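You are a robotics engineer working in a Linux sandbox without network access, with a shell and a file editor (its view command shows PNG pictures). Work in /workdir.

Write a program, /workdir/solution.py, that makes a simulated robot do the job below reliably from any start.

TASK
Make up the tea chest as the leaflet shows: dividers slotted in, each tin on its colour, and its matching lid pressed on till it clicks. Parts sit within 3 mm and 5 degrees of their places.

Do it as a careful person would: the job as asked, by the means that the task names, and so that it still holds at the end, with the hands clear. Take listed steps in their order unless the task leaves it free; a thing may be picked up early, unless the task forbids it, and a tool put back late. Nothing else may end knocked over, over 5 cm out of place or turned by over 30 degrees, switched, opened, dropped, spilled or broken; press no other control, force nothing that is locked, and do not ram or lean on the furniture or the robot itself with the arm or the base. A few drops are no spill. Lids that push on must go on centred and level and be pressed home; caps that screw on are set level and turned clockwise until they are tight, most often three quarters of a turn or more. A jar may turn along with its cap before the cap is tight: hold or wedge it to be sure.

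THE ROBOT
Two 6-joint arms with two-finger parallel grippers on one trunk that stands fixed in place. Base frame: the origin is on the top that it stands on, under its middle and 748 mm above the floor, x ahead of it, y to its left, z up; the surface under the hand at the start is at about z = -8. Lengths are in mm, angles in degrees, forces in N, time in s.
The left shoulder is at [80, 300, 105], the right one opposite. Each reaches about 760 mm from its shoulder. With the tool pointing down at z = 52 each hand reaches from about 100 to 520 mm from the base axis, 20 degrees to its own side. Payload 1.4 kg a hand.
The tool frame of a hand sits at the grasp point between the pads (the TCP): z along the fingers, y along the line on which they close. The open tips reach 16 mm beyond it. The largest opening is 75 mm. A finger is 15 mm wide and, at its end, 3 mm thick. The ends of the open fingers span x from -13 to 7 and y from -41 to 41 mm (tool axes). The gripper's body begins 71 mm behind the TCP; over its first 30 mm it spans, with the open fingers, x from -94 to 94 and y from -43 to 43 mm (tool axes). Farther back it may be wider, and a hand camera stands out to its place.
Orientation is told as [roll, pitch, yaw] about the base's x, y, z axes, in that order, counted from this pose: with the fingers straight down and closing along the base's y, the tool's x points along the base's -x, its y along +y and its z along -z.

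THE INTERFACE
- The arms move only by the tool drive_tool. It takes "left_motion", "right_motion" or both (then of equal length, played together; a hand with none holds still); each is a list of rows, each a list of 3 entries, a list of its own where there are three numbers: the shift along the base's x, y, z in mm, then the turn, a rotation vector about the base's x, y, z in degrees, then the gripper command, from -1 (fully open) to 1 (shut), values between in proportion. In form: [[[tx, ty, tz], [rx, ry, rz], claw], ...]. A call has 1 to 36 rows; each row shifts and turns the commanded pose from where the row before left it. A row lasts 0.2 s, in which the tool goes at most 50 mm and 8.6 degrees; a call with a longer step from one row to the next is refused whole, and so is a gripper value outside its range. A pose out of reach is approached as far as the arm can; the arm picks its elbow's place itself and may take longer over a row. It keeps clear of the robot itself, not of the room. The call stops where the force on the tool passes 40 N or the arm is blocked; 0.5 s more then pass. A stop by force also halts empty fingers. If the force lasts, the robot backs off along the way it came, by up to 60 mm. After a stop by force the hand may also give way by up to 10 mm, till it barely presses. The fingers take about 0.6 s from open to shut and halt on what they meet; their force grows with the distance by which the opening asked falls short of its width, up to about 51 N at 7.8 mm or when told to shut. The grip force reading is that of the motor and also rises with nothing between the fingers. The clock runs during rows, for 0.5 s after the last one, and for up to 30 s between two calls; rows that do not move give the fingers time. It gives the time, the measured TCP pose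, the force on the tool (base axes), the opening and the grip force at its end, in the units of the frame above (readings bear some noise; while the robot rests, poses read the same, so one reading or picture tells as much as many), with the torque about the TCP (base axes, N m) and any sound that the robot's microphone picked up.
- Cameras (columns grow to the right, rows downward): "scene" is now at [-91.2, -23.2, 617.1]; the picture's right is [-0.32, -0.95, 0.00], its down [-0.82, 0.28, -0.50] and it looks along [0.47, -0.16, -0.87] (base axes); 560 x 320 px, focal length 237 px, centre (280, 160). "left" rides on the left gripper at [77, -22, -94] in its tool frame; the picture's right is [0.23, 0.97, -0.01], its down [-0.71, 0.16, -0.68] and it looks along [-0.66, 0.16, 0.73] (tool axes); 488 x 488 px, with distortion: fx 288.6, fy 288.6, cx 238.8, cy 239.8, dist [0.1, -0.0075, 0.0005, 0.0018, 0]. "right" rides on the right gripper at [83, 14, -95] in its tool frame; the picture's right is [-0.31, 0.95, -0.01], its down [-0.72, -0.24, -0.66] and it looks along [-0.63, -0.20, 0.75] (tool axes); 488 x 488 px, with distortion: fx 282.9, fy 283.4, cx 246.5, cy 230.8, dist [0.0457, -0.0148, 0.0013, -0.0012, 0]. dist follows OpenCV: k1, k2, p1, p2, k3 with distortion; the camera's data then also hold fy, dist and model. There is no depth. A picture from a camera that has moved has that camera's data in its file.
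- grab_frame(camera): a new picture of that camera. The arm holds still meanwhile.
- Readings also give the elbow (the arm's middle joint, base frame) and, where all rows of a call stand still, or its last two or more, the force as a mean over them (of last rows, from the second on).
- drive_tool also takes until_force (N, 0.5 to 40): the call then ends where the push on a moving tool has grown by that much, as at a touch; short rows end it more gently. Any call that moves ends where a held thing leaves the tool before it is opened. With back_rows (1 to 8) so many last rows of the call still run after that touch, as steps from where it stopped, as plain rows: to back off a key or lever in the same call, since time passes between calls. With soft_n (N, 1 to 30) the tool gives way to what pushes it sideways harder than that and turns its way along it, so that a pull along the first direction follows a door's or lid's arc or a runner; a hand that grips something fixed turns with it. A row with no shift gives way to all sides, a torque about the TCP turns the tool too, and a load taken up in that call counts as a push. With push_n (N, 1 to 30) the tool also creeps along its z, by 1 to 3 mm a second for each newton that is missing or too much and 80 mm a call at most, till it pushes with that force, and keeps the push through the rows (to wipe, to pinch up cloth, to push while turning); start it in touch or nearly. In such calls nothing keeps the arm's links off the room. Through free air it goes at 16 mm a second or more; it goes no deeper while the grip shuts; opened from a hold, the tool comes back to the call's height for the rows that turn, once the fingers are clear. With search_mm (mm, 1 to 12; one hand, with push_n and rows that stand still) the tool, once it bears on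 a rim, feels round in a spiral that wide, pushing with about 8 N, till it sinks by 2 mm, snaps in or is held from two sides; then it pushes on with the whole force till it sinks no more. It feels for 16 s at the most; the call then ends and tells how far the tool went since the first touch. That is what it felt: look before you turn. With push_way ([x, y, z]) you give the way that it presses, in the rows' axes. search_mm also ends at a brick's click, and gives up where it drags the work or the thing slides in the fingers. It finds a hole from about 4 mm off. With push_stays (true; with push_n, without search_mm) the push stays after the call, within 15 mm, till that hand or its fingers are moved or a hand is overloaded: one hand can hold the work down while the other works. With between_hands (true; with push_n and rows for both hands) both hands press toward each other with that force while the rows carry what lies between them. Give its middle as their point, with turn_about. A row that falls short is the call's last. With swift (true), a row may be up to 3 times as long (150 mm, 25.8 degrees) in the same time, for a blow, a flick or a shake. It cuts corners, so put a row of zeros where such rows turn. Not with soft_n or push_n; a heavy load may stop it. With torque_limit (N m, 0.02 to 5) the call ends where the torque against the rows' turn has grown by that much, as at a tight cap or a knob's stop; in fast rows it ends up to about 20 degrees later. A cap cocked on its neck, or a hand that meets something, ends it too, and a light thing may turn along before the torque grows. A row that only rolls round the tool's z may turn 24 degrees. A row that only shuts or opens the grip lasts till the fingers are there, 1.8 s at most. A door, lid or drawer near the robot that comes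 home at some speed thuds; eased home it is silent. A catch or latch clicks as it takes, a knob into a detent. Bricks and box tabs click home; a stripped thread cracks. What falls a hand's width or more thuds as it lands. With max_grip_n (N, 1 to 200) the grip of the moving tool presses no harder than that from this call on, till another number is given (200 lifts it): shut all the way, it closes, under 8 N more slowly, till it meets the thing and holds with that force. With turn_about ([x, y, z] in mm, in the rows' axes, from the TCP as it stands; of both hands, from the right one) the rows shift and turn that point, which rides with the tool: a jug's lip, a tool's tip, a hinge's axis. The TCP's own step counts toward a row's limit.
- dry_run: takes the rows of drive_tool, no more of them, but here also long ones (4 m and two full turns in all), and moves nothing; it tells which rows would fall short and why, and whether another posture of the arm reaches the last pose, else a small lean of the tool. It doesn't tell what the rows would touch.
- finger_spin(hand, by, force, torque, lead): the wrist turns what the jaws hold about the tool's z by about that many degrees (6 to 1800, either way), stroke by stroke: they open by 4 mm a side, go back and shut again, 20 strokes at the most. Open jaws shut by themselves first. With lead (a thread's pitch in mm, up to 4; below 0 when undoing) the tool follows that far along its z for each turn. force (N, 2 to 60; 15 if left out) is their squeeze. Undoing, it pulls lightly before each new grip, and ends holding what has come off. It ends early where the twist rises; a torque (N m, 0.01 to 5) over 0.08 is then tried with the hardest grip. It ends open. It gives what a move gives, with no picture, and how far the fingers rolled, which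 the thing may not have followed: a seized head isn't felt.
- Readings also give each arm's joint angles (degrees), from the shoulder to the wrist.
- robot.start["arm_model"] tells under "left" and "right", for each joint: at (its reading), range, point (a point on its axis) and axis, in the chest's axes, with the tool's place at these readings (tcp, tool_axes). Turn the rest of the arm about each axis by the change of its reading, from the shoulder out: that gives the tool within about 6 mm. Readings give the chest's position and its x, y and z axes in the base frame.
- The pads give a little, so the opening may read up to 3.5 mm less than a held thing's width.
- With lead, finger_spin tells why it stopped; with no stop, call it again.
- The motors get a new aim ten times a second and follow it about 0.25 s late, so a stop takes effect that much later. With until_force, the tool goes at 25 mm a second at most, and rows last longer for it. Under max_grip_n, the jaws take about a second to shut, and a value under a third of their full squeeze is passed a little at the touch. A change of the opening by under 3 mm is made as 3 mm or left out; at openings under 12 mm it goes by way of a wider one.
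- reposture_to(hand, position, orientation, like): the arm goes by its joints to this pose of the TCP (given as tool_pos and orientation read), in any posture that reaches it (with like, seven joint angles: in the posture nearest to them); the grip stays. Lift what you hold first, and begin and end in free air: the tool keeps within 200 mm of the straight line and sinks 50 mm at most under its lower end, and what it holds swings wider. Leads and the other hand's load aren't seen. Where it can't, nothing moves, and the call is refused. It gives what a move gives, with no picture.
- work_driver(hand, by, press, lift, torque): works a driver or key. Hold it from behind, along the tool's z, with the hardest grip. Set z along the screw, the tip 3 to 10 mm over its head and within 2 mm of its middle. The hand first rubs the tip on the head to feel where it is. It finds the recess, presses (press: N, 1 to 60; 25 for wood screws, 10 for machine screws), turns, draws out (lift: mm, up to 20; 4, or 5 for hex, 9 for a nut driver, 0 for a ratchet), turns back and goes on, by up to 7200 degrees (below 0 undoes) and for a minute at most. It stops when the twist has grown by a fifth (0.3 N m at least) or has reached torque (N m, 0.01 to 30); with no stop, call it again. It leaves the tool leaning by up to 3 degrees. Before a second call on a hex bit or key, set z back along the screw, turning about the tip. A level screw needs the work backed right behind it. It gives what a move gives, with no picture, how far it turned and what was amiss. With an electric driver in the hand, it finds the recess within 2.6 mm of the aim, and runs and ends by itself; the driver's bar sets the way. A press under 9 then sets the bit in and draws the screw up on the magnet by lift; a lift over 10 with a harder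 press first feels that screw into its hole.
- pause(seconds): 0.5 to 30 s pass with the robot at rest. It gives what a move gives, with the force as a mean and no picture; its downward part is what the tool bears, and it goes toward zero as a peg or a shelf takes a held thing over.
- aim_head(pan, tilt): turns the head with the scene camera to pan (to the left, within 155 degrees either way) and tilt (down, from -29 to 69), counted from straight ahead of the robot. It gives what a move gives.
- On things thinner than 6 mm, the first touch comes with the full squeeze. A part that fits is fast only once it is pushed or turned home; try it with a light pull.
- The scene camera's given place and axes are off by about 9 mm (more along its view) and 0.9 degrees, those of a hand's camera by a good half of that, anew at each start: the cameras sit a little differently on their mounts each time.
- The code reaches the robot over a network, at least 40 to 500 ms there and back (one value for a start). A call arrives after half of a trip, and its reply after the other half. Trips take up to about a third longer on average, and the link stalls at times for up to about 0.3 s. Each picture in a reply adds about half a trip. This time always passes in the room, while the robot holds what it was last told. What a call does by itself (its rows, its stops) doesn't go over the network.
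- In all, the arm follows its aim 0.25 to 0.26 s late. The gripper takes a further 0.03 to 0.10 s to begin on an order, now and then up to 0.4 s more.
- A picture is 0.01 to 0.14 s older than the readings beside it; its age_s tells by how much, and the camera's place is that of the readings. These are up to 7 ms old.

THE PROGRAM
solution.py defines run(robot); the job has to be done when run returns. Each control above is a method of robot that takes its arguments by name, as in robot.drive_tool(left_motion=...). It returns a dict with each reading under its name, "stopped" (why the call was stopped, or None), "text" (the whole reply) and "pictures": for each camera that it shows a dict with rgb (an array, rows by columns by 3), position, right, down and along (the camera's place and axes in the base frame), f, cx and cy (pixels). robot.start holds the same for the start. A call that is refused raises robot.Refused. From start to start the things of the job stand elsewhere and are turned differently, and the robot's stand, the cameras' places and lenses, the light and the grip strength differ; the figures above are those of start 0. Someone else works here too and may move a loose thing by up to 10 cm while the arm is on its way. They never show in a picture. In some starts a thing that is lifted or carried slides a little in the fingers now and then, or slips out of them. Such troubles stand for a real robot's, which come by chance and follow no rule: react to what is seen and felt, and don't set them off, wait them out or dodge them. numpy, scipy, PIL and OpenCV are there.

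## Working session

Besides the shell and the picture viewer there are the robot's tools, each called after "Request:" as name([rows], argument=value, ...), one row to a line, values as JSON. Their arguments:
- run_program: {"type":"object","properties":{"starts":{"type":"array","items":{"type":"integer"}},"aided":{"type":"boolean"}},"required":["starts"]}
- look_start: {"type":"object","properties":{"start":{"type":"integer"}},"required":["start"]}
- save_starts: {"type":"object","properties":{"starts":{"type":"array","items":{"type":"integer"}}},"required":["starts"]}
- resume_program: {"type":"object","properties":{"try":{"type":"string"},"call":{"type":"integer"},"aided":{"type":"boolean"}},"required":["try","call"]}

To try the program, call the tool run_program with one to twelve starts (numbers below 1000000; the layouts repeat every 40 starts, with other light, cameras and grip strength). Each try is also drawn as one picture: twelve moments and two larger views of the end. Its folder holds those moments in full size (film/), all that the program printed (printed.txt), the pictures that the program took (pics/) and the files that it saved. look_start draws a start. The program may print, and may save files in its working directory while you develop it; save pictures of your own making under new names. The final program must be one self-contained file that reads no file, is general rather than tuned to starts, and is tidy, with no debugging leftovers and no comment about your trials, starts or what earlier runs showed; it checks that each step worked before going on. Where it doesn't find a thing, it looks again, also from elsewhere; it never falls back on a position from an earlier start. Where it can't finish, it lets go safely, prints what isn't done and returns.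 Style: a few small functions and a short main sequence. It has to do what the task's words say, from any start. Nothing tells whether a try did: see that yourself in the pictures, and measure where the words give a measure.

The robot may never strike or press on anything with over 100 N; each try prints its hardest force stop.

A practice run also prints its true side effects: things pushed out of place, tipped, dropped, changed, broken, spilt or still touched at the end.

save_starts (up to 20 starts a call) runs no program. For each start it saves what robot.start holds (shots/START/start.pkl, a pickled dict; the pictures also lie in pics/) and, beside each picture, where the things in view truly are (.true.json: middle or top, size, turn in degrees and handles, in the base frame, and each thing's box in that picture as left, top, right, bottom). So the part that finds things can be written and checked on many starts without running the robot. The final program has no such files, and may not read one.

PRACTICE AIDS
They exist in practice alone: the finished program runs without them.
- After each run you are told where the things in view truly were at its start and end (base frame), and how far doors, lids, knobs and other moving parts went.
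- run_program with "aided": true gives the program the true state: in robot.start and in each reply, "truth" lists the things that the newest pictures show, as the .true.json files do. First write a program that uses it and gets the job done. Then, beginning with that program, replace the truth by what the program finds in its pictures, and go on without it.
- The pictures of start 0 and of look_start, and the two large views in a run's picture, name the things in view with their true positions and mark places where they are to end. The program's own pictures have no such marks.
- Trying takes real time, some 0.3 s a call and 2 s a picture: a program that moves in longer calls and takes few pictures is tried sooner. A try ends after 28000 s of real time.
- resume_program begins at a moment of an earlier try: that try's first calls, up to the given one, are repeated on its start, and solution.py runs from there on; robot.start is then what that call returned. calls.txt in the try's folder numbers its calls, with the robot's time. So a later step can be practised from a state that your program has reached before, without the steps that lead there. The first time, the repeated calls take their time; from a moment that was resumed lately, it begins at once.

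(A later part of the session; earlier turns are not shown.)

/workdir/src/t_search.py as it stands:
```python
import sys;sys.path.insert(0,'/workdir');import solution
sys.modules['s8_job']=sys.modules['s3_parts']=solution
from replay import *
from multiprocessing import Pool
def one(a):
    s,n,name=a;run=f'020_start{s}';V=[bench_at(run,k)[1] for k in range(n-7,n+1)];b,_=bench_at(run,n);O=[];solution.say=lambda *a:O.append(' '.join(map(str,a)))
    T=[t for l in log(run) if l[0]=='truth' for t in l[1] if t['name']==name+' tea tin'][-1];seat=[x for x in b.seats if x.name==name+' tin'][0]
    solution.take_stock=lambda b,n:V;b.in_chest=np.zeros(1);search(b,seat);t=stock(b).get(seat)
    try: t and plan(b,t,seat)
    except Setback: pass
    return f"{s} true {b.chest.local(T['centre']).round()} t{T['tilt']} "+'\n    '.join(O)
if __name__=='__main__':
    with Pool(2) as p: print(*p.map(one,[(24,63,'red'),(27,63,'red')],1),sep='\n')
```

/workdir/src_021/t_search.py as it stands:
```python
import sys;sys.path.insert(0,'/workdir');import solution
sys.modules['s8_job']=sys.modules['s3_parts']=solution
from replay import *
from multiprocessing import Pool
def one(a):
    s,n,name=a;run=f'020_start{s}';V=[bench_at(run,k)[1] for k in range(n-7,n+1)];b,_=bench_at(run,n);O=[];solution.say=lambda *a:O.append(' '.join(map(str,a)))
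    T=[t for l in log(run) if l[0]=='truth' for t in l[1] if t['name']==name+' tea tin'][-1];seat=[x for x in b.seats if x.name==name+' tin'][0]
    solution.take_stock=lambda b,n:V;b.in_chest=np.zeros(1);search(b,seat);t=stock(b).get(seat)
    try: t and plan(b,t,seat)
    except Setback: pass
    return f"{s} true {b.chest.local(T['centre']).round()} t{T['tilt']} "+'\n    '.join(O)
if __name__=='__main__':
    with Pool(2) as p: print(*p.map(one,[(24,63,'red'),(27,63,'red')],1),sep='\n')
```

```bash
cd /workdir/src; export OMP_NUM_THREADS=1; cat t_mock.py; cat s5_arm.py
```

```text
# smoke test: runs the s8 code on a mock arm that repeats one logged picture
from replay import *
import s8_job,traceback
class Rb:
    Refused=KeyError
def mock(run,n):
    b,v=bench_at(run,n);v.rgb=np.float32(v.rgb)
    for a in b.arms:
        a.leads,a.kicks=np.array([-FRICTION,FRICTION]),np.array([FRICTION,FRICTION])*1.4;a.aim=a.motors;a.claw=1;a.clicked=False;a.grey=v.grey
        def send(aims,a=a):
            for x in aims: a.motors=np.clip(a.motors,x-FRICTION,x+FRICTION)
            a.aim=aims[-1]
        a.send=send;a.look=lambda **k:copy.deepcopy(v)
    return b,v
for run,n in(('017_start8',216),('017_start0',38),('017_start3',int(sys.argv[1]) if (sys:=__import__('sys')).argv[1:] else 90)):
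    b,v=mock(run,n);a=b.busy;h=fits(run,n)[0];a.held=a.gripped=h.posed(undo(a.tool)@h.pose)
    seat=min((s for s in b.seats if s.kind==h.kind),key=lambda s:length((s.goal(b.chest).middle-h.middle)[:2]))
    for name,f in (('put_in',lambda:put_in(b,a,seat)),('start_in',lambda:start_in(b,a,seat,frame(axes=rz(rotvec((undo(seat.goal(b.chest).pose)@h.pose)[:3,:3])[2])))),('centre',lambda:centre(b,a,seat)),('leave',lambda:leave(b,a,seat)),('inspect',lambda:inspect(b,seat))):
        a.motors=v.info['motors'];a.held=a.gripped=h.posed(undo(a.tool)@h.pose)
        try: f();print(h.kind,name,'ok')
        except Setback as e: print(h.kind,name,e)
        except Exception: traceback.print_exc()
from s4_find import *  #DEV


# ---------------------------------------------------------------- driving an arm

FRICTION = np.array([0.6, 1.55, 1.1, 1.0, 1.0, 0.9]) * DEGREE
STIFFNESS = np.array([80, 80, 80, 10, 10, 10]) * 1000.0
SHOULDER = np.eye(6)[1]


class Arm:
    """One arm. Its joints are given as they truly stand; bias and base tell how its readings differ from that.

    Friction holds a joint till its aim leads it by some angle. The leads that steady moves need and the kicks that
    short pulses need, one for each way, are learnt as the arm moves."""

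    def __init__(self, robot, hand):
        self.robot, self.hand = robot, hand
        self.bias, self.base = np.zeros(6), np.eye(4)
        self.mount = undo(read_pose(robot.start, hand)) @ View(robot.start["pictures"][hand]).pose
        self.grey = np.full(3, 0.5)
        self.leads, self.kicks = np.array([-FRICTION, FRICTION]), np.array([FRICTION, FRICTION]) * 1.4
        self.claw, self.held, self.gripped, self.clicked = -1.0, None, None, False
        self.bound_for, self.dead_ends = np.eye(4), []
        self.read(robot.start)
        self.aim = self.motors

    def read(self, reply):
        self.reply, self.opening, self.motors = reply, reply[self.hand + "_opening"], read_joints(reply, self.hand)
        self.clicked |= "click" in reply["text"] or "snap" in reply["text"]

    @property
    def q(self):
        return self.motors + self.bias

    @property
    def tool(self):
        return self.tool_at(self.q)

    @property
    def load(self):
        """The held thing in the base frame."""
        return self.held.posed(self.tool @ self.held.pose)

    @property
    def slack(self):
        """The aim at which no joint pulls against its friction."""
        return self.motors + self.leads.mean(0)

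    def tool_at(self, q):
        return self.base @ forward(self.hand, q)[0]

    def joints_for(self, tool):
        return inverse(self.hand, undo(self.base) @ tool)

    def wake(self):
        """Makes the commanded pose known, since rows only tell its changes."""
        reply = self.robot.pause(seconds=0.5)
        self.aim = read_joints(reply, self.hand)
        position, orientation, joints = (reply[self.hand + name] for name in ("_tool_pos", "_orientation", "_joint angles"))
        try:
            self.read(self.robot.reposture_to(hand=self.hand, position=position, orientation=orientation, like=joints))
        except self.robot.Refused:
            self.read(reply)

    def send(self, aims):
        """Commands the motors to the aims, one row each unless the step is too long for that."""
        aims = np.clip(aims, JOINT_LOW + DEGREE, JOINT_HIGH - DEGREE)
        poses, rows = forward(self.hand, np.vstack([self.aim, aims]))[0], []
        for step in map(offset, poses, poses[1:]):
            count = int(max(length(step[:3]) / 48, length(step[3:]) / (8.3 * DEGREE))) + 1
            rows += [[(step[:3] / count).tolist(), (step[3:] / count / DEGREE).tolist(), self.claw]] * count
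        self.aim = aims[-1]
        for first in range(0, len(rows), 36):
            try:
                self.read(self.robot.drive_tool(**{self.hand + "_motion": rows[first:first + 36]}))
                stopped = self.reply["stopped"]
            except self.robot.Refused:
                stopped = "a move was refused"
            if stopped or "out of reach" in self.reply["text"]:
                self.wake()
                if stopped or np.abs(self.motors - aims[-1]).max() > 4 * DEGREE:
                    raise self.balked(stopped or "a pose was out of reach")
                break

    def balked(self, reason):
        """A setback that makes the pose for which the arm was bound less likely to be chosen again."""
        self.dead_ends.append(self.bound_for)
        return Setback(reason)

    def follow(self, path, learn=0.7):
        """Moves along the joint path, each joint led against its friction, and leaves the joints slack at its end."""
        path = np.clip(np.vstack([self.q, path]) - self.bias, JOINT_LOW + 2.5 * DEGREE, JOINT_HIGH - 2.5 * DEGREE)
        ways = np.sign(np.diff(path, axis=0)) * (np.ptp(path, axis=0) > 0.12 * DEGREE)
        aims = path[1:] + self.leads.mean(0) + ways * np.ptp(self.leads, axis=0) / 2
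        self.send([*aims, aims[-1], aims[-1], path[-1] + self.leads.mean(0)])
        missed = np.clip(path[-1] - self.motors, -0.5 * DEGREE, 0.5 * DEGREE)
        self.leads = np.clip(self.leads + learn * missed * [ways[-1] < 0, ways[-1] > 0],
                             [-2 * FRICTION, -0.2 * FRICTION], [0.2 * FRICTION, 2 * FRICTION])

    def glide(self, waypoints, step=22.0, learn=0.5):
        """Moves through the joint waypoints with a soft start and end; step is the mean length of a row."""
        knots = np.vstack([self.q, waypoints])
        marks = np.r_[0, np.cumsum(length(np.diff(knots, axis=0) * [400, 300, 200, 160, 200, 130]) + 1e-6)]
        shares = np.linspace(0, np.pi, int(marks[-1] / step + np.sqrt(marks[-1]) / 4) + 2)[1:]
        path = [np.interp((1 - np.cos(shares)) / 2 * marks[-1], marks, joint) for joint in knots.T]
        self.follow(np.transpose(path), learn)

    def slide(self, tool, learn=0.6):
        """Moves the tool slowly along a straight line."""
        start, twist = self.tool, offset(self.tool, tool)
        self.glide([self.joints_for(nudged(start, share * twist)) for share in (0.25, 0.5, 0.75, 1.0)], 9.0, learn)

    def hovering(self, tool, height):
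        """The pose from which the tool gets to the given one by sinking this far."""
        q = self.joints_for(tool)
        return self.tool_at(q + SHOULDER * height / jacobian(self.hand, q, tool[:3, 3])[2, 1])

    def sink(self, depth, pushes=5):
        """Lowers the tool this far, or till it rests on something. Only the shoulder turns; friction holds the rest."""
        angle = -depth / jacobian(self.hand, self.q, self.tool[:3, 3])[2, 1]
        goal, lead = self.motors[1] + angle, np.ptp(self.leads[:, 1]) / 2
        self.send(self.slack + np.outer(lead + np.linspace(0, angle, int(abs(depth) / 3) + 2), SHOULDER))
        for _ in range(pushes):
            if goal - self.motors[1] > 0.12 * DEGREE:
                self.send([self.aim + SHOULDER * np.clip(goal - self.motors[1], 0.25 * DEGREE, 0.45 * DEGREE)] * 2)
        self.send(np.linspace(self.aim, self.slack, 3)[1:])

    def pulse(self, turns):
        """Turns joints by fractions of a degree: a short kick moves them less than a steady lead would."""
        before, slack, ways = self.motors, self.slack, np.array([turns < 0, turns > 0])
        self.send([slack + np.sign(turns) * (self.kicks * ways).sum(0) + turns * [2, 1.2, 1.2, 1.7, 1.9, 1.9], slack + turns])
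        short = (turns - self.motors + before) * np.sign(turns)
        self.kicks = np.clip(self.kicks + 0.9 * short * ways, 0.5 * FRICTION, 2.6 * FRICTION)

    def settle(self, tool, across=0.8, height=2.0, yaw=1.0, point=np.zeros(3)):
        """Brings a point of the tool to its place in the given pose, to within so many mm and degrees."""
        joints, ways = [1, 3, 4, 5], [0, 1, 2, 5]
        for attempt in range(14):
            here = self.tool @ frame(point)
            twist = offset(here, tool @ frame(point))
            if attempt < 3 and (length(twist[:3]) > 4.5 or length(twist[3:5]) > 1.2 * DEGREE):
                self.slide(tool)
                continue
            levers = jacobian(self.hand, self.q, here[:3, 3])[np.ix_(ways, joints)]
            turns = np.linalg.solve(levers, twist[ways])
            turns *= np.abs(turns) > [height / abs(levers[2, 0]), across / 260, across / 190, yaw * DEGREE]
            if not turns.any() or twist[2] < -5:
                return
            self.pulse(np.clip(turns, -DEGREE, DEGREE) @ np.eye(6)[joints])

    def press(self, force, point):
        """Bears straight down on what lies just under this point of the tool, then eases off."""
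        lever = jacobian(self.hand, self.q, move(self.tool, point))[2]
        touching = self.slack + SHOULDER * (np.ptp(self.leads[:, 1]) / 2 - 4.0 / lever[1])
        ramp = np.r_[0, 0, np.linspace(0, 1, int(force / 4) + 2), 1, 1]
        self.send(touching - np.outer(ramp, force * lever / STIFFNESS))
        self.send(np.linspace(self.aim, self.slack, 4)[1:])

    def set_jaws(self, opening):
        self.claw = float(np.clip(1 - 2 * opening / 76, -1, 1))
        self.send([self.aim] * 2)

    def look(self, past_fingers=True):
        view = View(self.robot.grab_frame(camera=self.hand)["pictures"][self.hand])
        view.pose, view.grey = self.tool @ self.mount, self.grey
        if past_fingers:
            view.mask_own_hand(self.tool, self.opening)
        return view

    def would_show(self, cameras, points, reach, steepness, margin=4):
        """For each camera pose, which of the points would show beside the fingers, near and from steeply enough above."""
        view = View(self.robot.start["pictures"][self.hand])
        view.pose = np.eye(4)
        view.mask_own_hand(undo(self.mount), self.opening)
        view.usable = cv2.erode(view.usable, np.ones((2 * margin + 1,) * 2), borderValue=0)
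        ways = points - cameras[:, None, :3, 3]
        return view.shows(ways @ cameras[:, :3, :3]) & (length(ways) < reach) & (unit(ways)[..., 2] < -steepness)

    def measure_mount(self, view):
        """Where the camera sits on the hand, by the open fingers in its picture, and how well they matched."""
        doubt = doubt_of(7, 0.3, self.tool[:3, 3] - view.eye)
        found, share = fit(view, lambda pose: carried(pose, finger_edges(self.opening)), self.tool, doubt, 8)
        return undo(found) @ view.pose, share


def joint_margin(q):
    return np.minimum(q - JOINT_LOW, JOINT_HIGH - q).min(-1)


def ball_gap(tools, balls, solids, far):
    """The least gap between the solids and balls that ride on the tool, for each of its poses."""
    centres = balls[:, :3] @ np.swapaxes(tools[..., :3, :3], -1, -2) + tools[..., None, :3, 3]
    return np.minimum((distance(centres, solids, far + balls[:, 3].max()) - balls[:, 3]).min(-1), far)


def body_gap(arm, q, opening, solids, far=30.0):
    """The least gap that the arm, short of its fingers, keeps from the solids and its camera from its upper arm."""
    (centres, radii), tools = link_balls(arm.hand, q), arm.tool_at(q)
    links = (distance(centres[..., 4:, :], solids, far + radii.max()) - radii[4:]).min(-1)
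    own = (length(centres[..., :7, :] - (tools @ arm.mount)[..., None, :3, 3]) - radii[:7]).min(-1) - 20
    return np.minimum(np.minimum(links, own), ball_gap(tools, hand_balls(opening, arm.mount[:3, 3]), solids, far))


def keep_out_gap(arm, q, opening):
    """The gap between the hand and the room that it may not enter: round the pole, the feet, its shoulder and the parked arm."""
    idle, tools = -SIDE[arm.hand], forward(arm.hand, q - arm.bias)[0]
    solids = [drum(42, -30, 600), drum(58, -30, 62)]
    solids += [drum(90, 110, 500, *([60, 300 * idle] + reach * rz(idle * PARKING_SWING)[:2, 0])) for reach in (60, 140, 220)]
    for x, y, _ in map(arm_base, SIDE):
        solids += [block((x - 50, y - 107, -30), (x + 38, y + 107, 60)), drum(53, -30, 135, x, y)]
    balls = np.vstack([finger_balls(opening), hand_balls(opening, arm.mount[:3, 3])])
    swung = undo(frame(arm_base(arm.hand), rz(q[..., 0]))) @ tools
    return np.minimum(ball_gap(tools, balls, solids, 30.0), ball_gap(swung, balls, [block((0, -16, -55), (65, 16, 30))], 30.0))


def arm_gap(arm, q, solids, far=30.0):
    """The least gap between the solids and the whole arm with what it holds."""
    balls = finger_balls(arm.opening)
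    if arm.held:
        balls = np.vstack([balls, np.pad(arm.held.cloud()[::2], ((0, 0), (0, 1)))])
    return np.minimum(ball_gap(arm.tool_at(q), balls, solids, far), body_gap(arm, q, arm.opening, solids, far))
```

```bash
cd /workdir/src; export OMP_NUM_THREADS=1; (time python t_stray.py) 2>&1 | tail -22; ../build.sh s[1-9]_*.py dbg.py; (time python t_search.py) 2>&1 | tail
```

```text
019_21 t40 75s | e4 ln39 M0.78 s0.81 b0.6 n4 p1.0 | e4 ln140 M0.70 s0.74 b0.7 n4 p0.4 | e168 ln79 M0.35 s0.51 b0.2 n2 p0.2
019_23 t0 50s | e13 ln1 M0.79 s0.84 b0.8 n3 p0.6 | e17 ln48 M0.21 s0.36 b1.2 n3 p0.2 | e19 ln42 M0.46 s0.58 b1.7 n2 p0.2
019_24 t53 103s | e5 ln52 M0.80 s0.83 b0.3 n4 p3.3 | e8 ln128 M0.60 s0.63 b1.9 n4 p4.0 | e31 ln78 M0.45 s0.48 b1.2 n3 p0.7
019_25 t0 51s | e10 ln1 M0.71 s0.83 b0.5 n3 p0.8 | e9 ln168 M0.45 s0.60 b0.5 n3 p0.5 | e69 ln92 M0.37 s0.53 b0.3 n2 p0.9
017_6 t90 42s | e5 ln90 M0.59 s0.63 b0.2 n3 p3.1 | - | e219 ln109 M0.32 s0.45 b0.5 n2 p0.6
018_12 t53 74s | e5 ln52 M0.77 s0.83 b0.1 n2 p2.7 | e8 ln127 M0.58 s0.64 b1.9 n3 p2.3 | e25 ln88 M0.44 s0.49 b0.3 n2 p0.5
018_12 t53 30s | e5 ln52 M0.62 s0.69 b0.3 n1 p4.0 | e4 ln136 M0.49 s0.56 b1.4 n1 p0.2 | e204 ln88 M0.35 s0.51 b0.7 n1 p1.0
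017_0 t57 46s | e10 ln56 M0.81 s0.83 b0.3 n4 p3.2 | e12 ln125 M0.66 s0.67 b1.1 n4 p0.2 | e28 ln133 M0.39 s0.44 b0.8 n4 p0.3
020_21 t40 82s | e5 ln39 M0.78 s0.81 b0.8 n2 p2.9 | e5 ln144 M0.72 s0.73 b1.0 n3 p0.3 | e166 ln139 M0.40 s0.56 b1.8 n3 p1.3
020_23 t58 67s | e12 ln57 M0.75 s0.79 b0.7 n4 p3.9 | e11 ln121 M0.53 s0.58 b0.8 n4 p0.1 | e71 ln89 M0.38 s0.54 b2.1 n3 p1.3
020_24 t0 60s | e6 ln1 M0.75 s0.83 b0.8 n3 p0.4 | - | e68 ln90 M0.41 s0.55 b0.7 n3 p0.6
020_25 t50 74s | e8 ln50 M0.77 s0.79 b1.0 n3 p4.0 | e13 ln128 M0.68 s0.70 b2.0 n3 p3.1 | e40 ln87 M0.40 s0.45 b1.0 n3 p1.1
020_26 t0 95s | e8 ln1 M0.77 s0.84 b1.5 n5 p0.4 | e17 ln171 M0.44 s0.53 b0.5 n5 p0.1 | e63 ln90 M0.30 s0.46 b1.9 n4 p0.6
020_27 t60 81s | e7 ln59 M0.76 s0.80 b0.3 n4 p3.9 | e11 ln46 M0.38 s0.43 b0.5 n4 p1.4 | e188 ln89 M0.41 s0.57 b0.6 n2 p0.5

real	7m47.121s
user	15m20.762s
sys	0m2.455s
1995 ../solution.py
24 true [ 23. -87.  25.] t0 STRAYS red tin | [ 23. -90.  29.] ln1 s0.87 n1 c0.0 | [-29. -31.  18.] ln90 s0.58 n1 c5.1 | [ 35. -30.  21.] ln92 s0.57 n1 c4.4
    PLAN red tin red tin [417. -33.  39.] ln1 s0.87 right tilt 17 x 0 via None 0.1s
27 true [ 25. -86.  42.] t60 STRAYS red tin | [ 32. -86.  42.] ln59 s0.81 n1 c1.2 | [10. 94. 57.] ln89 s0.57 n1 c4.8 | [-40.  94.  55.] ln89 s0.55 n1 c4.9
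    PLAN red tin red tin [ 514. -250.   56.] ln59 s0.81 right tilt 90 x 0 via red tin [ 208. -562.   18.] ln90 s0.81 1.6s

real	1m23.023s
user	2m22.190s
sys	0m1.113s
```

Request:
run_program(starts=[23,24,25,26,27,32,33,34,35,36,37,38], aided=true)

```text
start 23: the program ran to its end; ended at 2433 s after 1117 calls; force stops 0; side effects: none; picture: runs/024_start23/film.png
truly, at the start (base frame, mm): long divider middle [295.0, 54.0, 29.0], turned 87.0 degrees; short divider middle [254.0, 195.0, 29.0], turned 87.0 degrees; short divider middle [247.0, 56.0, 29.0], turned -118.0 degrees; short divider middle [218.0, -64.0, 29.0], turned 69.0 degrees; black tea tin middle [305.0, 257.0, 38.0], turned -146.0 degrees; yellow tea tin middle [562.0, 353.0, 20.0], turned 90.0 degrees; blue tea tin middle [423.0, 210.0, 38.0], turned -15.0 degrees; red tea tin middle [371.0, 453.0, 28.0], turned -123.0 degrees; orange tea tin middle [270.0, 327.0, 38.0], turned -65.0 degrees; green tea tin middle [163.0, 178.0, 20.0], turned 88.0 degrees; white tea tin middle [354.0, 316.0, 38.0], turned 14.0 degrees; purple tea tin middle [474.0, 447.0, 28.0], turned -146.0 degrees; black tin lid middle [336.0, -117.0, 16.0], turned 75.0 degrees; yellow tin lid middle [233.0, -300.0, 16.0], turned 51.0 degrees; blue tin lid middle [385.0, -332.0, 13.0], turned 167.0 degrees; red tin lid middle [381.0, -210.0, 16.0], turned -17.0 degrees
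truly, at the end (base frame, mm): long divider middle [410.0, 48.0, 34.0], turned 87.0 degrees; short divider middle [414.0, 106.0, 34.0], turned 177.0 degrees; short divider middle [410.0, 48.0, 34.0], turned -3.0 degrees; short divider middle [407.0, -10.0, 34.0], turned -3.0 degrees; black tea tin middle [445.0, 134.0, 44.0], turned 175.0 degrees; yellow tea tin middle [441.0, 75.0, 44.0], turned -103.0 degrees; blue tea tin middle [439.0, 18.0, 44.0], turned -52.0 degrees; red tea tin middle [436.0, -40.0, 44.0], turned 175.0 degrees; orange tea tin middle [386.0, 136.0, 44.0], turned -111.0 degrees; green tea tin middle [383.0, 79.0, 44.0], turned -74.0 degrees; white tea tin middle [381.0, 21.0, 44.0], turned -38.0 degrees; purple tea tin middle [379.0, -36.0, 44.0], turned 148.0 degrees; black tin lid middle [445.0, 134.0, 71.0], turned 110.0 degrees; yellow tin lid middle [441.0, 75.0, 71.0], turned 167.0 degrees; blue tin lid middle [439.0, 18.0, 71.0], turned -71.0 degrees; red tin lid middle [436.0, -40.0, 71.0], turned 10.0 degrees
Not done: []
calls 1117 pics 224 real 2709 cpu 178 clock 2433.2 setbacks 0

start 24: the program ran to its end; ended at 1948 s after 992 calls; force stops 0; side effects: none; picture: runs/024_start24/film.png
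truly, at the start (base frame, mm): long divider middle [276.0, 48.0, 20.0], turned 94.0 degrees; short divider middle [220.0, 180.0, 20.0], turned 94.0 degrees; short divider middle [230.0, 45.0, 20.0], turned -112.0 degrees; short divider middle [252.0, -84.0, 20.0], turned 93.0 degrees; black tea tin middle [429.0, 279.0, 29.0], turned 5.0 degrees; yellow tea tin middle [378.0, 465.0, 19.0], turned -31.0 degrees; blue tea tin middle [245.0, 370.0, 29.0], turned -177.0 degrees; red tea tin middle [379.0, 265.0, 29.0], turned 103.0 degrees; orange tea tin middle [248.0, 288.0, 29.0], turned -88.0 degrees; green tea tin middle [132.0, 426.0, 19.0], turned 14.0 degrees; white tea tin middle [277.0, 197.0, 29.0], turned -91.0 degrees; purple tea tin middle [511.0, 388.0, 11.0], turned 94.0 degrees; black tin lid middle [306.0, -415.0, -3.0], turned 111.0 degrees; yellow tin lid middle [385.0, -171.0, 8.0], turned -171.0 degrees; blue tin lid middle [498.0, -383.0, -3.0], turned 161.0 degrees; red tin lid middle [461.0, -153.0, 8.0], turned 152.0 degrees
truly, at the end (base frame, mm): long divider middle [387.0, 56.0, 26.0], turned 94.0 degrees; short divider middle [384.0, 112.0, 26.0], turned -176.0 degrees; short divider middle [387.0, 56.0, 26.0], turned 4.0 degrees; short divider middle [392.0, 1.0, 26.0], turned 4.0 degrees; black tea tin middle [409.0, 142.0, 35.0], turned 2.0 degrees; yellow tea tin middle [413.0, 87.0, 35.0], turned -98.0 degrees; blue tea tin middle [417.0, 31.0, 35.0], turned 118.0 degrees; red tea tin middle [420.0, -25.0, 35.0], turned 73.0 degrees; orange tea tin middle [354.0, 139.0, 35.0], turned -134.0 degrees; green tea tin middle [358.0, 83.0, 35.0], turned -123.0 degrees; white tea tin middle [361.0, 27.0, 35.0], turned -112.0 degrees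; purple tea tin middle [365.0, -30.0, 35.0], turned 121.0 degrees; black tin lid middle [409.0, 142.0, 61.0], turned -107.0 degrees; yellow tin lid middle [413.0, 87.0, 61.0], turned -143.0 degrees; blue tin lid middle [417.0, 31.0, 61.0], turned -154.0 degrees; red tin lid middle [420.0, -25.0, 61.0], turned 171.0 degrees
Not done: []
calls 992 pics 217 real 2220 cpu 155 clock 1948.0 setbacks 1

start 25: the program ran to its end; ended at 2148 s after 1213 calls; force stops 0; side effects: none; picture: runs/024_start25/film.png
truly, at the start (base frame, mm): long divider middle [319.0, 101.0, 22.0], turned 75.0 degrees; short divider middle [308.0, 251.0, 22.0], turned 75.0 degrees; short divider middle [286.0, 115.0, 22.0], turned 74.0 degrees; short divider middle [235.0, -24.0, 22.0], turned 75.0 degrees; black tea tin middle [560.0, 304.0, 32.0], turned 149.0 degrees; yellow tea tin middle [276.0, 293.0, 32.0], turned -98.0 degrees; blue tea tin middle [582.0, 358.0, 32.0], turned 9.0 degrees; red tea tin middle [379.0, 363.0, 32.0], turned 94.0 degrees; orange tea tin middle [460.0, 413.0, 32.0], turned -7.0 degrees; green tea tin middle [292.0, 352.0, 32.0], turned 166.0 degrees; white tea tin middle [473.0, 223.0, 32.0], turned 19.0 degrees; purple tea tin middle [585.0, 483.0, 13.0], turned -20.0 degrees; black tin lid middle [350.0, -310.0, 7.0], turned 141.0 degrees; yellow tin lid middle [180.0, -153.0, 9.0], turned -14.0 degrees; blue tin lid middle [319.0, -120.0, 9.0], turned -123.0 degrees; red tin lid middle [213.0, -219.0, 9.0], turned -151.0 degrees
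truly, at the end (base frame, mm): long divider middle [436.0, 72.0, 28.0], turned -104.0 degrees; short divider middle [449.0, 129.0, 28.0], turned 166.0 degrees; short divider middle [436.0, 71.0, 28.0], turned 166.0 degrees; short divider middle [421.0, 14.0, 28.0], turned 166.0 degrees; black tea tin middle [487.0, 149.0, 38.0], turned 107.0 degrees; yellow tea tin middle [472.0, 93.0, 38.0], turned -131.0 degrees; blue tea tin middle [464.0, 40.0, 38.0], turned -68.0 degrees; red tea tin middle [443.0, -22.0, 38.0], turned 30.0 degrees; orange tea tin middle [430.0, 164.0, 38.0], turned -82.0 degrees; green tea tin middle [414.0, 107.0, 38.0], turned 102.0 degrees; white tea tin middle [400.0, 50.0, 38.0], turned -27.0 degrees; purple tea tin middle [386.0, -7.0, 38.0], turned -40.0 degrees; black tin lid middle [487.0, 149.0, 65.0], turned -170.0 degrees; yellow tin lid middle [472.0, 93.0, 65.0], turned 35.0 degrees; blue tin lid middle [464.0, 40.0, 65.0], turned -114.0 degrees; red tin lid middle [443.0, -22.0, 65.0], turned -111.0 degrees
Not done: ['white lid']
calls 1213 pics 235 real 2544 cpu 133 clock 2148.3 setbacks 13

start 26: the program ran to its end; ended at 1755 s after 937 calls; force stops 0; side effects: none; picture: runs/024_start26/film.png
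truly, at the start (base frame, mm): long divider middle [280.0, -104.0, 22.0], turned 103.0 degrees; short divider middle [215.0, 25.0, 22.0], turned 105.0 degrees; short divider middle [251.0, -111.0, 22.0], turned 105.0 degrees; short divider middle [269.0, -236.0, 22.0], turned 106.0 degrees; black tea tin middle [375.0, 308.0, 31.0], turned -35.0 degrees; yellow tea tin middle [344.0, 233.0, 31.0], turned 10.0 degrees; blue tea tin middle [407.0, 98.0, 31.0], turned 114.0 degrees; red tea tin middle [251.0, 160.0, 31.0], turned 157.0 degrees; orange tea tin middle [145.0, 131.0, 31.0], turned -105.0 degrees; green tea tin middle [196.0, -40.0, 31.0], turned 63.0 degrees; white tea tin middle [201.0, 199.0, 31.0], turned -43.0 degrees; purple tea tin middle [272.0, 74.0, 31.0], turned -142.0 degrees; black tin lid middle [559.0, -272.0, 8.0], turned 35.0 degrees; yellow tin lid middle [318.0, -340.0, 8.0], turned 116.0 degrees; red tin lid middle [340.0, -448.0, 8.0], turned -135.0 degrees; orange tin lid middle [461.0, -471.0, 3.0], turned 11.0 degrees
truly, at the end (base frame, mm): long divider middle [411.0, -69.0, 27.0], turned -75.0 degrees; short divider middle [396.0, -13.0, 27.0], turned 15.0 degrees; short divider middle [411.0, -69.0, 27.0], turned 14.0 degrees; short divider middle [426.0, -125.0, 27.0], turned 15.0 degrees; black tea tin middle [416.0, 24.0, 37.0], turned -58.0 degrees; yellow tea tin middle [432.0, -33.0, 37.0], turned 6.0 degrees; blue tea tin middle [448.0, -90.0, 37.0], turned 125.0 degrees; red tea tin middle [462.0, -145.0, 37.0], turned 148.0 degrees; orange tea tin middle [361.0, 9.0, 37.0], turned -79.0 degrees; green tea tin middle [375.0, -49.0, 37.0], turned 83.0 degrees; white tea tin middle [390.0, -104.0, 37.0], turned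 -46.0 degrees; purple tea tin middle [406.0, -162.0, 37.0], turned -140.0 degrees; green tin lid middle [375.0, -49.0, 64.0], turned -132.0 degrees; white tin lid middle [390.0, -104.0, 64.0], turned -133.0 degrees
Not done: []
calls 937 pics 212 real 2131 cpu 165 clock 1754.8 setbacks 0

start 27: the program ran to its end; ended at 1641 s after 987 calls; force stops 0; side effects: none; picture: runs/024_start27/film.png
truly, at the start (base frame, mm): long divider middle [357.0, -213.0, 25.0], turned 102.0 degrees; short divider middle [256.0, -77.0, 25.0], turned 104.0 degrees; short divider middle [291.0, -215.0, 25.0], turned 104.0 degrees; short divider middle [327.0, -353.0, 25.0], turned 104.0 degrees; black tea tin middle [463.0, 175.0, 35.0], turned -172.0 degrees; yellow tea tin middle [223.0, -102.0, 35.0], turned 139.0 degrees; blue tea tin middle [304.0, 78.0, 35.0], turned -148.0 degrees; red tea tin middle [428.0, 61.0, 35.0], turned -110.0 degrees; orange tea tin middle [243.0, -188.0, 35.0], turned -50.0 degrees; green tea tin middle [163.0, 173.0, 24.0], turned 92.0 degrees; white tea tin middle [184.0, 38.0, 35.0], turned 49.0 degrees; purple tea tin middle [270.0, 170.0, 35.0], turned 174.0 degrees; black tin lid middle [354.0, -618.0, 7.0], turned 79.0 degrees; yellow tin lid middle [402.0, -417.0, 12.0], turned -91.0 degrees; blue tin lid middle [561.0, -621.0, 1.0], turned -128.0 degrees; red tin lid middle [569.0, -334.0, 12.0], turned -77.0 degrees
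truly, at the end (base frame, mm): long divider middle [454.0, -174.0, 31.0], turned -76.0 degrees; short divider middle [440.0, -116.0, 31.0], turned 14.0 degrees; short divider middle [468.0, -231.0, 31.0], turned -166.0 degrees; black tea tin middle [462.0, -81.0, 41.0], turned -170.0 degrees; yellow tea tin middle [476.0, -137.0, 41.0], turned 159.0 degrees; blue tea tin middle [491.0, -194.0, 41.0], turned 143.0 degrees; red tea tin middle [504.0, -252.0, 41.0], turned -179.0 degrees; orange tin lid middle [403.0, -96.0, 68.0], turned -5.0 degrees; white tin lid middle [432.0, -209.0, 68.0], turned -126.0 degrees; tea chest work board middle [402.0, -187.0, 7.0], turned -76.0 degrees; tea chest middle [454.0, -173.0, 25.0], turned -76.0 degrees
Not done: ['short divider']
calls 987 pics 217 real 2053 cpu 154 clock 1641.4 setbacks 13

start 32: the program ran to its end; ended at 3302 s after 2026 calls; force stops 0; side effects: wj lid is still touched; picture: runs/024_start32/film.png
truly, at the start (base frame, mm): long divider middle [269.0, 120.0, 20.0], turned -91.0 degrees; short divider middle [207.0, 243.0, 20.0], turned 94.0 degrees; short divider middle [215.0, 105.0, 20.0], turned 94.0 degrees; short divider middle [224.0, -32.0, 20.0], turned -86.0 degrees; black tea tin middle [267.0, 265.0, 30.0], turned -50.0 degrees; yellow tea tin middle [236.0, 505.0, 19.0], turned 114.0 degrees; blue tea tin middle [159.0, 306.0, 30.0], turned 81.0 degrees; red tea tin middle [372.0, 514.0, 19.0], turned 94.0 degrees; orange tea tin middle [253.0, 390.0, 30.0], turned 124.0 degrees; green tea tin middle [127.0, 492.0, 19.0], turned 64.0 degrees; white tea tin middle [396.0, 288.0, 30.0], turned -127.0 degrees; purple tea tin middle [455.0, 480.0, 30.0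], turned -100.0 degrees; black tin lid middle [297.0, -293.0, -3.0], turned -138.0 degrees; yellow tin lid middle [226.0, -224.0, 7.0], turned 148.0 degrees; blue tin lid middle [307.0, -50.0, 7.0], turned -53.0 degrees; red tin lid middle [507.0, -155.0, 5.0], turned 47.0 degrees
truly, at the end (base frame, mm): long divider middle [381.0, 113.0, 26.0], turned -86.0 degrees; short divider middle [382.0, 114.0, 26.0], turned -176.0 degrees; black tea tin middle [405.0, 201.0, 35.0], turned -49.0 degrees; yellow tea tin middle [409.0, 145.0, 35.0], turned 32.0 degrees; blue tea tin middle [412.0, 86.0, 35.0], turned 116.0 degrees; red tea tin middle [414.0, 30.0, 35.0], turned 33.0 degrees; green tea tin middle [352.0, 141.0, 35.0], turned -41.0 degrees; white tea tin middle [355.0, 84.0, 35.0], turned -170.0 degrees; purple tea tin middle [358.0, 27.0, 35.0], turned -160.0 degrees; blue tin lid middle [414.0, 85.0, 72.0], turned -35.0 degrees; red tin lid middle [414.0, 30.0, 62.0], turned 52.0 degrees; tea chest middle [382.0, 114.0, 20.0], turned -87.0 degrees; tea chest work board middle [326.0, 112.0, 2.0], turned -86.0 degrees; tea chest leaflet middle [600.0, 136.0, 123.0], turned -87.0 degrees
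['run:1973', 'run:1879', 'fill:1856', 'fetch:1787', 'put_in:1747', 'press_lid:1727', 'start_in:1663', 'line_up:1648', 'take_aim:1636', 'look:963', 'f:1898'] TimeoutError()
calls 2026 pics 395 real 4383 cpu 222 clock 3301.1 setbacks 25

start 33: the program ran to its end; ended at 1965 s after 1032 calls; force stops 0; side effects: none; picture: runs/024_start33/film.png
truly, at the start (base frame, mm): long divider middle [281.0, -36.0, 23.0], turned 76.0 degrees; short divider middle [267.0, 109.0, 23.0], turned 76.0 degrees; short divider middle [235.0, -25.0, 23.0], turned 76.0 degrees; short divider middle [203.0, -159.0, 23.0], turned 76.0 degrees; black tea tin middle [369.0, 201.0, 33.0], turned 121.0 degrees; yellow tea tin middle [322.0, 367.0, 22.0], turned -35.0 degrees; blue tea tin middle [270.0, 250.0, 33.0], turned 34.0 degrees; red tea tin middle [478.0, 325.0, 22.0], turned 26.0 degrees; orange tea tin middle [380.0, 306.0, 33.0], turned 80.0 degrees; green tea tin middle [542.0, 149.0, 33.0], turned -38.0 degrees; white tea tin middle [461.0, 245.0, 33.0], turned -32.0 degrees; purple tea tin middle [573.0, 268.0, 33.0], turned -91.0 degrees; black tin lid middle [348.0, -264.0, 10.0], turned 47.0 degrees; blue tin lid middle [322.0, -363.0, 10.0], turned -11.0 degrees; red tin lid middle [249.0, -238.0, 10.0], turned 28.0 degrees; orange tin lid middle [227.0, -339.0, 10.0], turned -170.0 degrees
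truly, at the end (base frame, mm): long divider middle [392.0, -64.0, 29.0], turned 76.0 degrees; short divider middle [406.0, -8.0, 29.0], turned 166.0 degrees; short divider middle [392.0, -64.0, 29.0], turned -14.0 degrees; short divider middle [379.0, -119.0, 29.0], turned -13.0 degrees; black tea tin middle [439.0, 13.0, 38.0], turned 98.0 degrees; yellow tea tin middle [427.0, -41.0, 38.0], turned -108.0 degrees; blue tea tin middle [413.0, -97.0, 38.0], turned -21.0 degrees; orange tea tin middle [386.0, 26.0, 38.0], turned 26.0 degrees; green tea tin middle [372.0, -29.0, 38.0], turned -82.0 degrees; white tea tin middle [359.0, -85.0, 38.0], turned -76.0 degrees; purple tea tin middle [344.0, -140.0, 38.0], turned -129.0 degrees; black tin lid middle [439.0, 13.0, 65.0], turned 88.0 degrees; blue tin lid middle [413.0, -97.0, 65.0], turned 32.0 degrees; red tin lid middle [400.0, -153.0, 65.0], turned 34.0 degrees; orange tin lid middle [386.0, 26.0, 65.0], turned -88.0 degrees; green tin lid middle [372.0, -29.0, 65.0], turned -42.0 degrees
Not done: []
calls 1032 pics 217 real 2464 cpu 143 clock 1964.7 setbacks 1

start 34: the program ran to its end; ended at 2181 s after 799 calls; force stops 0; side effects: wj tea board was pushed out of place; picture: runs/024_start34/film.png
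truly, at the start (base frame, mm): long divider middle [283.0, 5.0, 24.0], turned -91.0 degrees; short divider middle [217.0, 127.0, 24.0], turned 87.0 degrees; short divider middle [236.0, 6.0, 24.0], turned 89.0 degrees; short divider middle [234.0, -129.0, 24.0], turned -91.0 degrees; black tea tin middle [402.0, 324.0, 34.0], turned 1.0 degrees; yellow tea tin middle [338.0, 174.0, 34.0], turned 84.0 degrees; blue tea tin middle [241.0, 237.0, 34.0], turned 30.0 degrees; red tea tin middle [326.0, 420.0, 16.0], turned -160.0 degrees; orange tea tin middle [397.0, 242.0, 34.0], turned -111.0 degrees; white tea tin middle [155.0, 150.0, 16.0], turned -86.0 degrees; purple tea tin middle [422.0, 405.0, 24.0], turned 98.0 degrees; black tin lid middle [460.0, -216.0, 12.0], turned 70.0 degrees; yellow tin lid middle [312.0, -175.0, 12.0], turned -38.0 degrees; blue tin lid middle [397.0, -200.0, 12.0], turned 130.0 degrees; red tin lid middle [391.0, -299.0, 12.0], turned 155.0 degrees; orange tin lid middle [276.0, -300.0, 12.0], turned -174.0 degrees
truly, at the end (base frame, mm): long divider middle [580.0, 11.0, 30.0], turned -119.0 degrees; short divider middle [388.0, 110.0, 31.0], turned 62.0 degrees; short divider middle [333.0, -13.0, 24.0], turned -118.0 degrees; black tea tin middle [811.0, 258.0, 16.0], turned -119.0 degrees; yellow tea tin middle [708.0, 125.0, 36.0], turned 62.0 degrees; blue tea tin middle [737.0, 171.0, 25.0], turned 99.0 degrees; red tea tin middle [105.0, 94.0, 16.0], turned 39.0 degrees; orange tea tin middle [779.0, 216.0, 16.0], turned -42.0 degrees; green tea tin middle [197.0, 406.0, 24.0], turned 156.0 degrees; white tea tin middle [147.0, 150.0, 16.0], turned -94.0 degrees; purple tea tin middle [422.0, 405.0, 24.0], turned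 99.0 degrees; yellow tin lid middle [386.0, -93.0, 12.0], turned -65.0 degrees; tea chest work board middle [492.0, 55.0, 7.0], turned -118.0 degrees; tea chest middle [580.0, 11.0, 24.0], turned -119.0 degrees
['run:1973', 'run:1879', 'fill:1853', 'recover:1835', 'let_go:1574', 'set_jaws:960', 'send:874', 'f:1898'] TimeoutError()
calls 799 pics 205 real 2331 cpu 320 clock 2179.4 setbacks 31

start 35: the program ran to its end; ended at 1737 s after 1005 calls; force stops 0; side effects: none; picture: runs/024_start35/film.png
truly, at the start (base frame, mm): long divider middle [295.0, 32.0, 21.0], turned 85.0 degrees; short divider middle [260.0, 171.0, 21.0], turned -134.0 degrees; short divider middle [262.0, 27.0, 21.0], turned 82.0 degrees; short divider middle [236.0, -98.0, 21.0], turned 85.0 degrees; black tea tin middle [452.0, 325.0, 31.0], turned 110.0 degrees; yellow tea tin middle [502.0, 423.0, 20.0], turned -111.0 degrees; blue tea tin middle [323.0, 282.0, 31.0], turned -57.0 degrees; red tea tin middle [348.0, 434.0, 20.0], turned 14.0 degrees; orange tea tin middle [363.0, 226.0, 31.0], turned -35.0 degrees; green tea tin middle [423.0, 225.0, 31.0], turned 140.0 degrees; white tea tin middle [236.0, 364.0, 31.0], turned -42.0 degrees; purple tea tin middle [566.0, 387.0, 20.0], turned -104.0 degrees; black tin lid middle [450.0, -237.0, 9.0], turned 1.0 degrees; yellow tin lid middle [307.0, -230.0, 9.0], turned 38.0 degrees; blue tin lid middle [432.0, -320.0, 9.0], turned -25.0 degrees; red tin lid middle [266.0, -278.0, 9.0], turned 64.0 degrees
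truly, at the end (base frame, mm): long divider middle [406.0, 22.0, 27.0], turned 85.0 degrees; short divider middle [411.0, 78.0, 27.0], turned 175.0 degrees; short divider middle [406.0, 22.0, 27.0], turned 175.0 degrees; short divider middle [401.0, -33.0, 27.0], turned -5.0 degrees; black tea tin middle [441.0, 103.0, 36.0], turned 65.0 degrees; yellow tea tin middle [436.0, 48.0, 36.0], turned -169.0 degrees; blue tea tin middle [431.0, -8.0, 36.0], turned -96.0 degrees; red tea tin middle [426.0, -64.0, 36.0], turned -50.0 degrees; orange tea tin middle [386.0, 108.0, 36.0], turned -70.0 degrees; green tea tin middle [382.0, 53.0, 36.0], turned 103.0 degrees; white tea tin middle [376.0, -4.0, 36.0], turned -84.0 degrees; purple tea tin middle [371.0, -59.0, 36.0], turned -168.0 degrees; black tin lid middle [441.0, 103.0, 62.0], turned 110.0 degrees; yellow tin lid middle [436.0, 48.0, 62.0], turned 61.0 degrees; blue tin lid middle [431.0, -8.0, 62.0], turned 16.0 degrees; red tin lid middle [426.0, -64.0, 62.0], turned 89.0 degrees
Not done: []
calls 1005 pics 221 real 2056 cpu 131 clock 1736.9 setbacks 2

start 36: the program ran to its end; ended at 1969 s after 991 calls; force stops 0; side effects: none; picture: runs/024_start36/film.png
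truly, at the start (base frame, mm): long divider middle [307.0, 141.0, 25.0], turned 83.0 degrees; short divider middle [278.0, 286.0, 25.0], turned -97.0 degrees; short divider middle [260.0, 148.0, 25.0], turned 83.0 degrees; short divider middle [241.0, 9.0, 25.0], turned 83.0 degrees; black tea tin middle [432.0, 301.0, 35.0], turned 144.0 degrees; yellow tea tin middle [485.0, 533.0, 16.0], turned -8.0 degrees; blue tea tin middle [536.0, 357.0, 35.0], turned -149.0 degrees; red tea tin middle [564.0, 523.0, 24.0], turned 12.0 degrees; orange tea tin middle [237.0, 294.0, 35.0], turned 12.0 degrees; green tea tin middle [291.0, 554.0, 24.0], turned -79.0 degrees; white tea tin middle [366.0, 401.0, 35.0], turned 163.0 degrees; black tin lid middle [437.0, -221.0, 12.0], turned 82.0 degrees; yellow tin lid middle [372.0, -50.0, 12.0], turned -86.0 degrees; blue tin lid middle [186.0, -204.0, 12.0], turned -105.0 degrees; red tin lid middle [315.0, -181.0, 12.0], turned -2.0 degrees; orange tin lid middle [352.0, -315.0, 2.0], turned -69.0 degrees
truly, at the end (base frame, mm): long divider middle [422.0, 127.0, 31.0], turned 83.0 degrees; short divider middle [430.0, 184.0, 31.0], turned 173.0 degrees; short divider middle [422.0, 127.0, 31.0], turned 173.0 degrees; short divider middle [415.0, 69.0, 31.0], turned 173.0 degrees; black tea tin middle [463.0, 209.0, 41.0], turned 96.0 degrees; yellow tea tin middle [456.0, 151.0, 41.0], turned -78.0 degrees; blue tea tin middle [448.0, 94.0, 41.0], turned 154.0 degrees; red tea tin middle [440.0, 36.0, 41.0], turned -65.0 degrees; orange tea tin middle [405.0, 216.0, 41.0], turned -44.0 degrees; green tea tin middle [397.0, 159.0, 41.0], turned -179.0 degrees; white tea tin middle [390.0, 102.0, 41.0], turned 89.0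 degrees; purple tea tin middle [382.0, 43.0, 41.0], turned 9.0 degrees; black tin lid middle [463.0, 209.0, 67.0], turned -130.0 degrees; yellow tin lid middle [456.0, 151.0, 67.0], turned -49.0 degrees; blue tin lid middle [448.0, 94.0, 67.0], turned -67.0 degrees; red tin lid middle [440.0, 36.0, 67.0], turned 26.0 degrees
Not done: []
calls 991 pics 229 real 2394 cpu 162 clock 1969.3 setbacks 0

start 37: the program ran to its end; ended at 1647 s after 973 calls; force stops 0; side effects: none; picture: runs/024_start37/film.png
truly, at the start (base frame, mm): long divider middle [305.0, -165.0, 27.0], turned 95.0 degrees; short divider middle [232.0, -28.0, 27.0], turned 94.0 degrees; short divider middle [258.0, -177.0, 27.0], turned 94.0 degrees; short divider middle [250.0, -309.0, 27.0], turned 94.0 degrees; black tea tin middle [221.0, 170.0, 37.0], turned -11.0 degrees; yellow tea tin middle [438.0, 38.0, 37.0], turned -47.0 degrees; blue tea tin middle [423.0, 176.0, 37.0], turned -136.0 degrees; red tea tin middle [258.0, 90.0, 37.0], turned 55.0 degrees; orange tea tin middle [319.0, 198.0, 37.0], turned 123.0 degrees; green tea tin middle [493.0, 113.0, 37.0], turned 162.0 degrees; white tea tin middle [200.0, 80.0, 37.0], turned -141.0 degrees; purple tea tin middle [503.0, 258.0, 26.0], turned 71.0 degrees; black tin lid middle [509.0, -557.0, 3.0], turned 136.0 degrees; yellow tin lid middle [294.0, -352.0, 14.0], turned -112.0 degrees; blue tin lid middle [455.0, -358.0, 14.0], turned -64.0 degrees; red tin lid middle [421.0, -406.0, 14.0], turned -123.0 degrees
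truly, at the end (base frame, mm): long divider middle [405.0, -158.0, 33.0], turned 94.0 degrees; short divider middle [402.0, -100.0, 33.0], turned 3.0 degrees; short divider middle [406.0, -158.0, 33.0], turned 4.0 degrees; short divider middle [409.0, -216.0, 33.0], turned -176.0 degrees; black tea tin middle [430.0, -68.0, 42.0], turned -33.0 degrees; yellow tea tin middle [433.0, -128.0, 42.0], turned -38.0 degrees; blue tea tin middle [436.0, -186.0, 42.0], turned 140.0 degrees; red tea tin middle [440.0, -243.0, 42.0], turned 39.0 degrees; orange tea tin middle [371.0, -72.0, 42.0], turned 127.0 degrees; green tea tin middle [374.0, -130.0, 42.0], turned 153.0 degrees; white tea tin middle [379.0, -189.0, 42.0], turned -142.0 degrees; purple tea tin middle [383.0, -247.0, 42.0], turned -29.0 degrees; black tin lid middle [430.0, -68.0, 69.0], turned -139.0 degrees; yellow tin lid middle [433.0, -128.0, 69.0], turned -74.0 degrees; blue tin lid middle [436.0, -186.0, 69.0], turned -41.0 degrees; red tin lid middle [440.0, -243.0, 69.0], turned -110.0 degrees
Not done: []
calls 973 pics 211 real 2005 cpu 128 clock 1647.2 setbacks 0

start 38: the program ran to its end; ended at 3169 s after 1244 calls; force stops 0; side effects: none; picture: runs/024_start38/film.png
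truly, at the start (base frame, mm): long divider middle [296.0, 147.0, 21.0], turned -103.0 degrees; short divider middle [235.0, 291.0, 21.0], turned 94.0 degrees; short divider middle [244.0, 150.0, 21.0], turned 94.0 degrees; short divider middle [254.0, 10.0, 21.0], turned 94.0 degrees; black tea tin middle [424.0, 320.0, 31.0], turned 3.0 degrees; yellow tea tin middle [201.0, 240.0, 31.0], turned 79.0 degrees; orange tea tin middle [207.0, 163.0, 31.0], turned 99.0 degrees; purple tea tin middle [304.0, 531.0, 31.0], turned 173.0 degrees; black tin lid middle [352.0, -58.0, 8.0], turned -79.0 degrees; yellow tin lid middle [220.0, -10.0, 8.0], turned 11.0 degrees; blue tin lid middle [505.0, -243.0, -3.0], turned -118.0 degrees; red tin lid middle [485.0, -3.0, 8.0], turned 126.0 degrees; orange tin lid middle [247.0, -135.0, 8.0], turned 29.0 degrees; green tin lid middle [336.0, -206.0, 8.0], turned 41.0 degrees; white tin lid middle [411.0, -131.0, 8.0], turned -29.0 degrees; purple tin lid middle [507.0, -114.0, 8.0], turned -36.0 degrees
truly, at the end (base frame, mm): long divider middle [409.0, 162.0, 27.0], turned -86.0 degrees; short divider middle [405.0, 220.0, 27.0], turned 4.0 degrees; short divider middle [409.0, 161.0, 27.0], turned -176.0 degrees; short divider middle [413.0, 104.0, 27.0], turned -176.0 degrees; black tea tin middle [433.0, 251.0, 37.0], turned -39.0 degrees; yellow tea tin middle [437.0, 193.0, 37.0], turned 39.0 degrees; blue tea tin middle [442.0, 135.0, 37.0], turned -137.0 degrees; orange tea tin middle [374.0, 247.0, 37.0], turned 105.0 degrees; green tea tin middle [378.0, 189.0, 37.0], turned 68.0 degrees; white tea tin middle [382.0, 130.0, 37.0], turned 103.0 degrees; purple tea tin middle [386.0, 71.0, 37.0], turned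 88.0 degrees; black tin lid middle [433.0, 251.0, 63.0], turned -32.0 degrees; yellow tin lid middle [437.0, 193.0, 63.0], turned 37.0 degrees; blue tin lid middle [442.0, 135.0, 63.0], turned -7.0 degrees; red tin lid middle [485.0, -3.0, 8.0], turned 126.0 degrees; orange tin lid middle [374.0, 247.0, 63.0], turned 59.0 degrees
Not done: ['red tin', 'red lid']
calls 1244 pics 309 real 3930 cpu 881 clock 3169.1 setbacks 10
```

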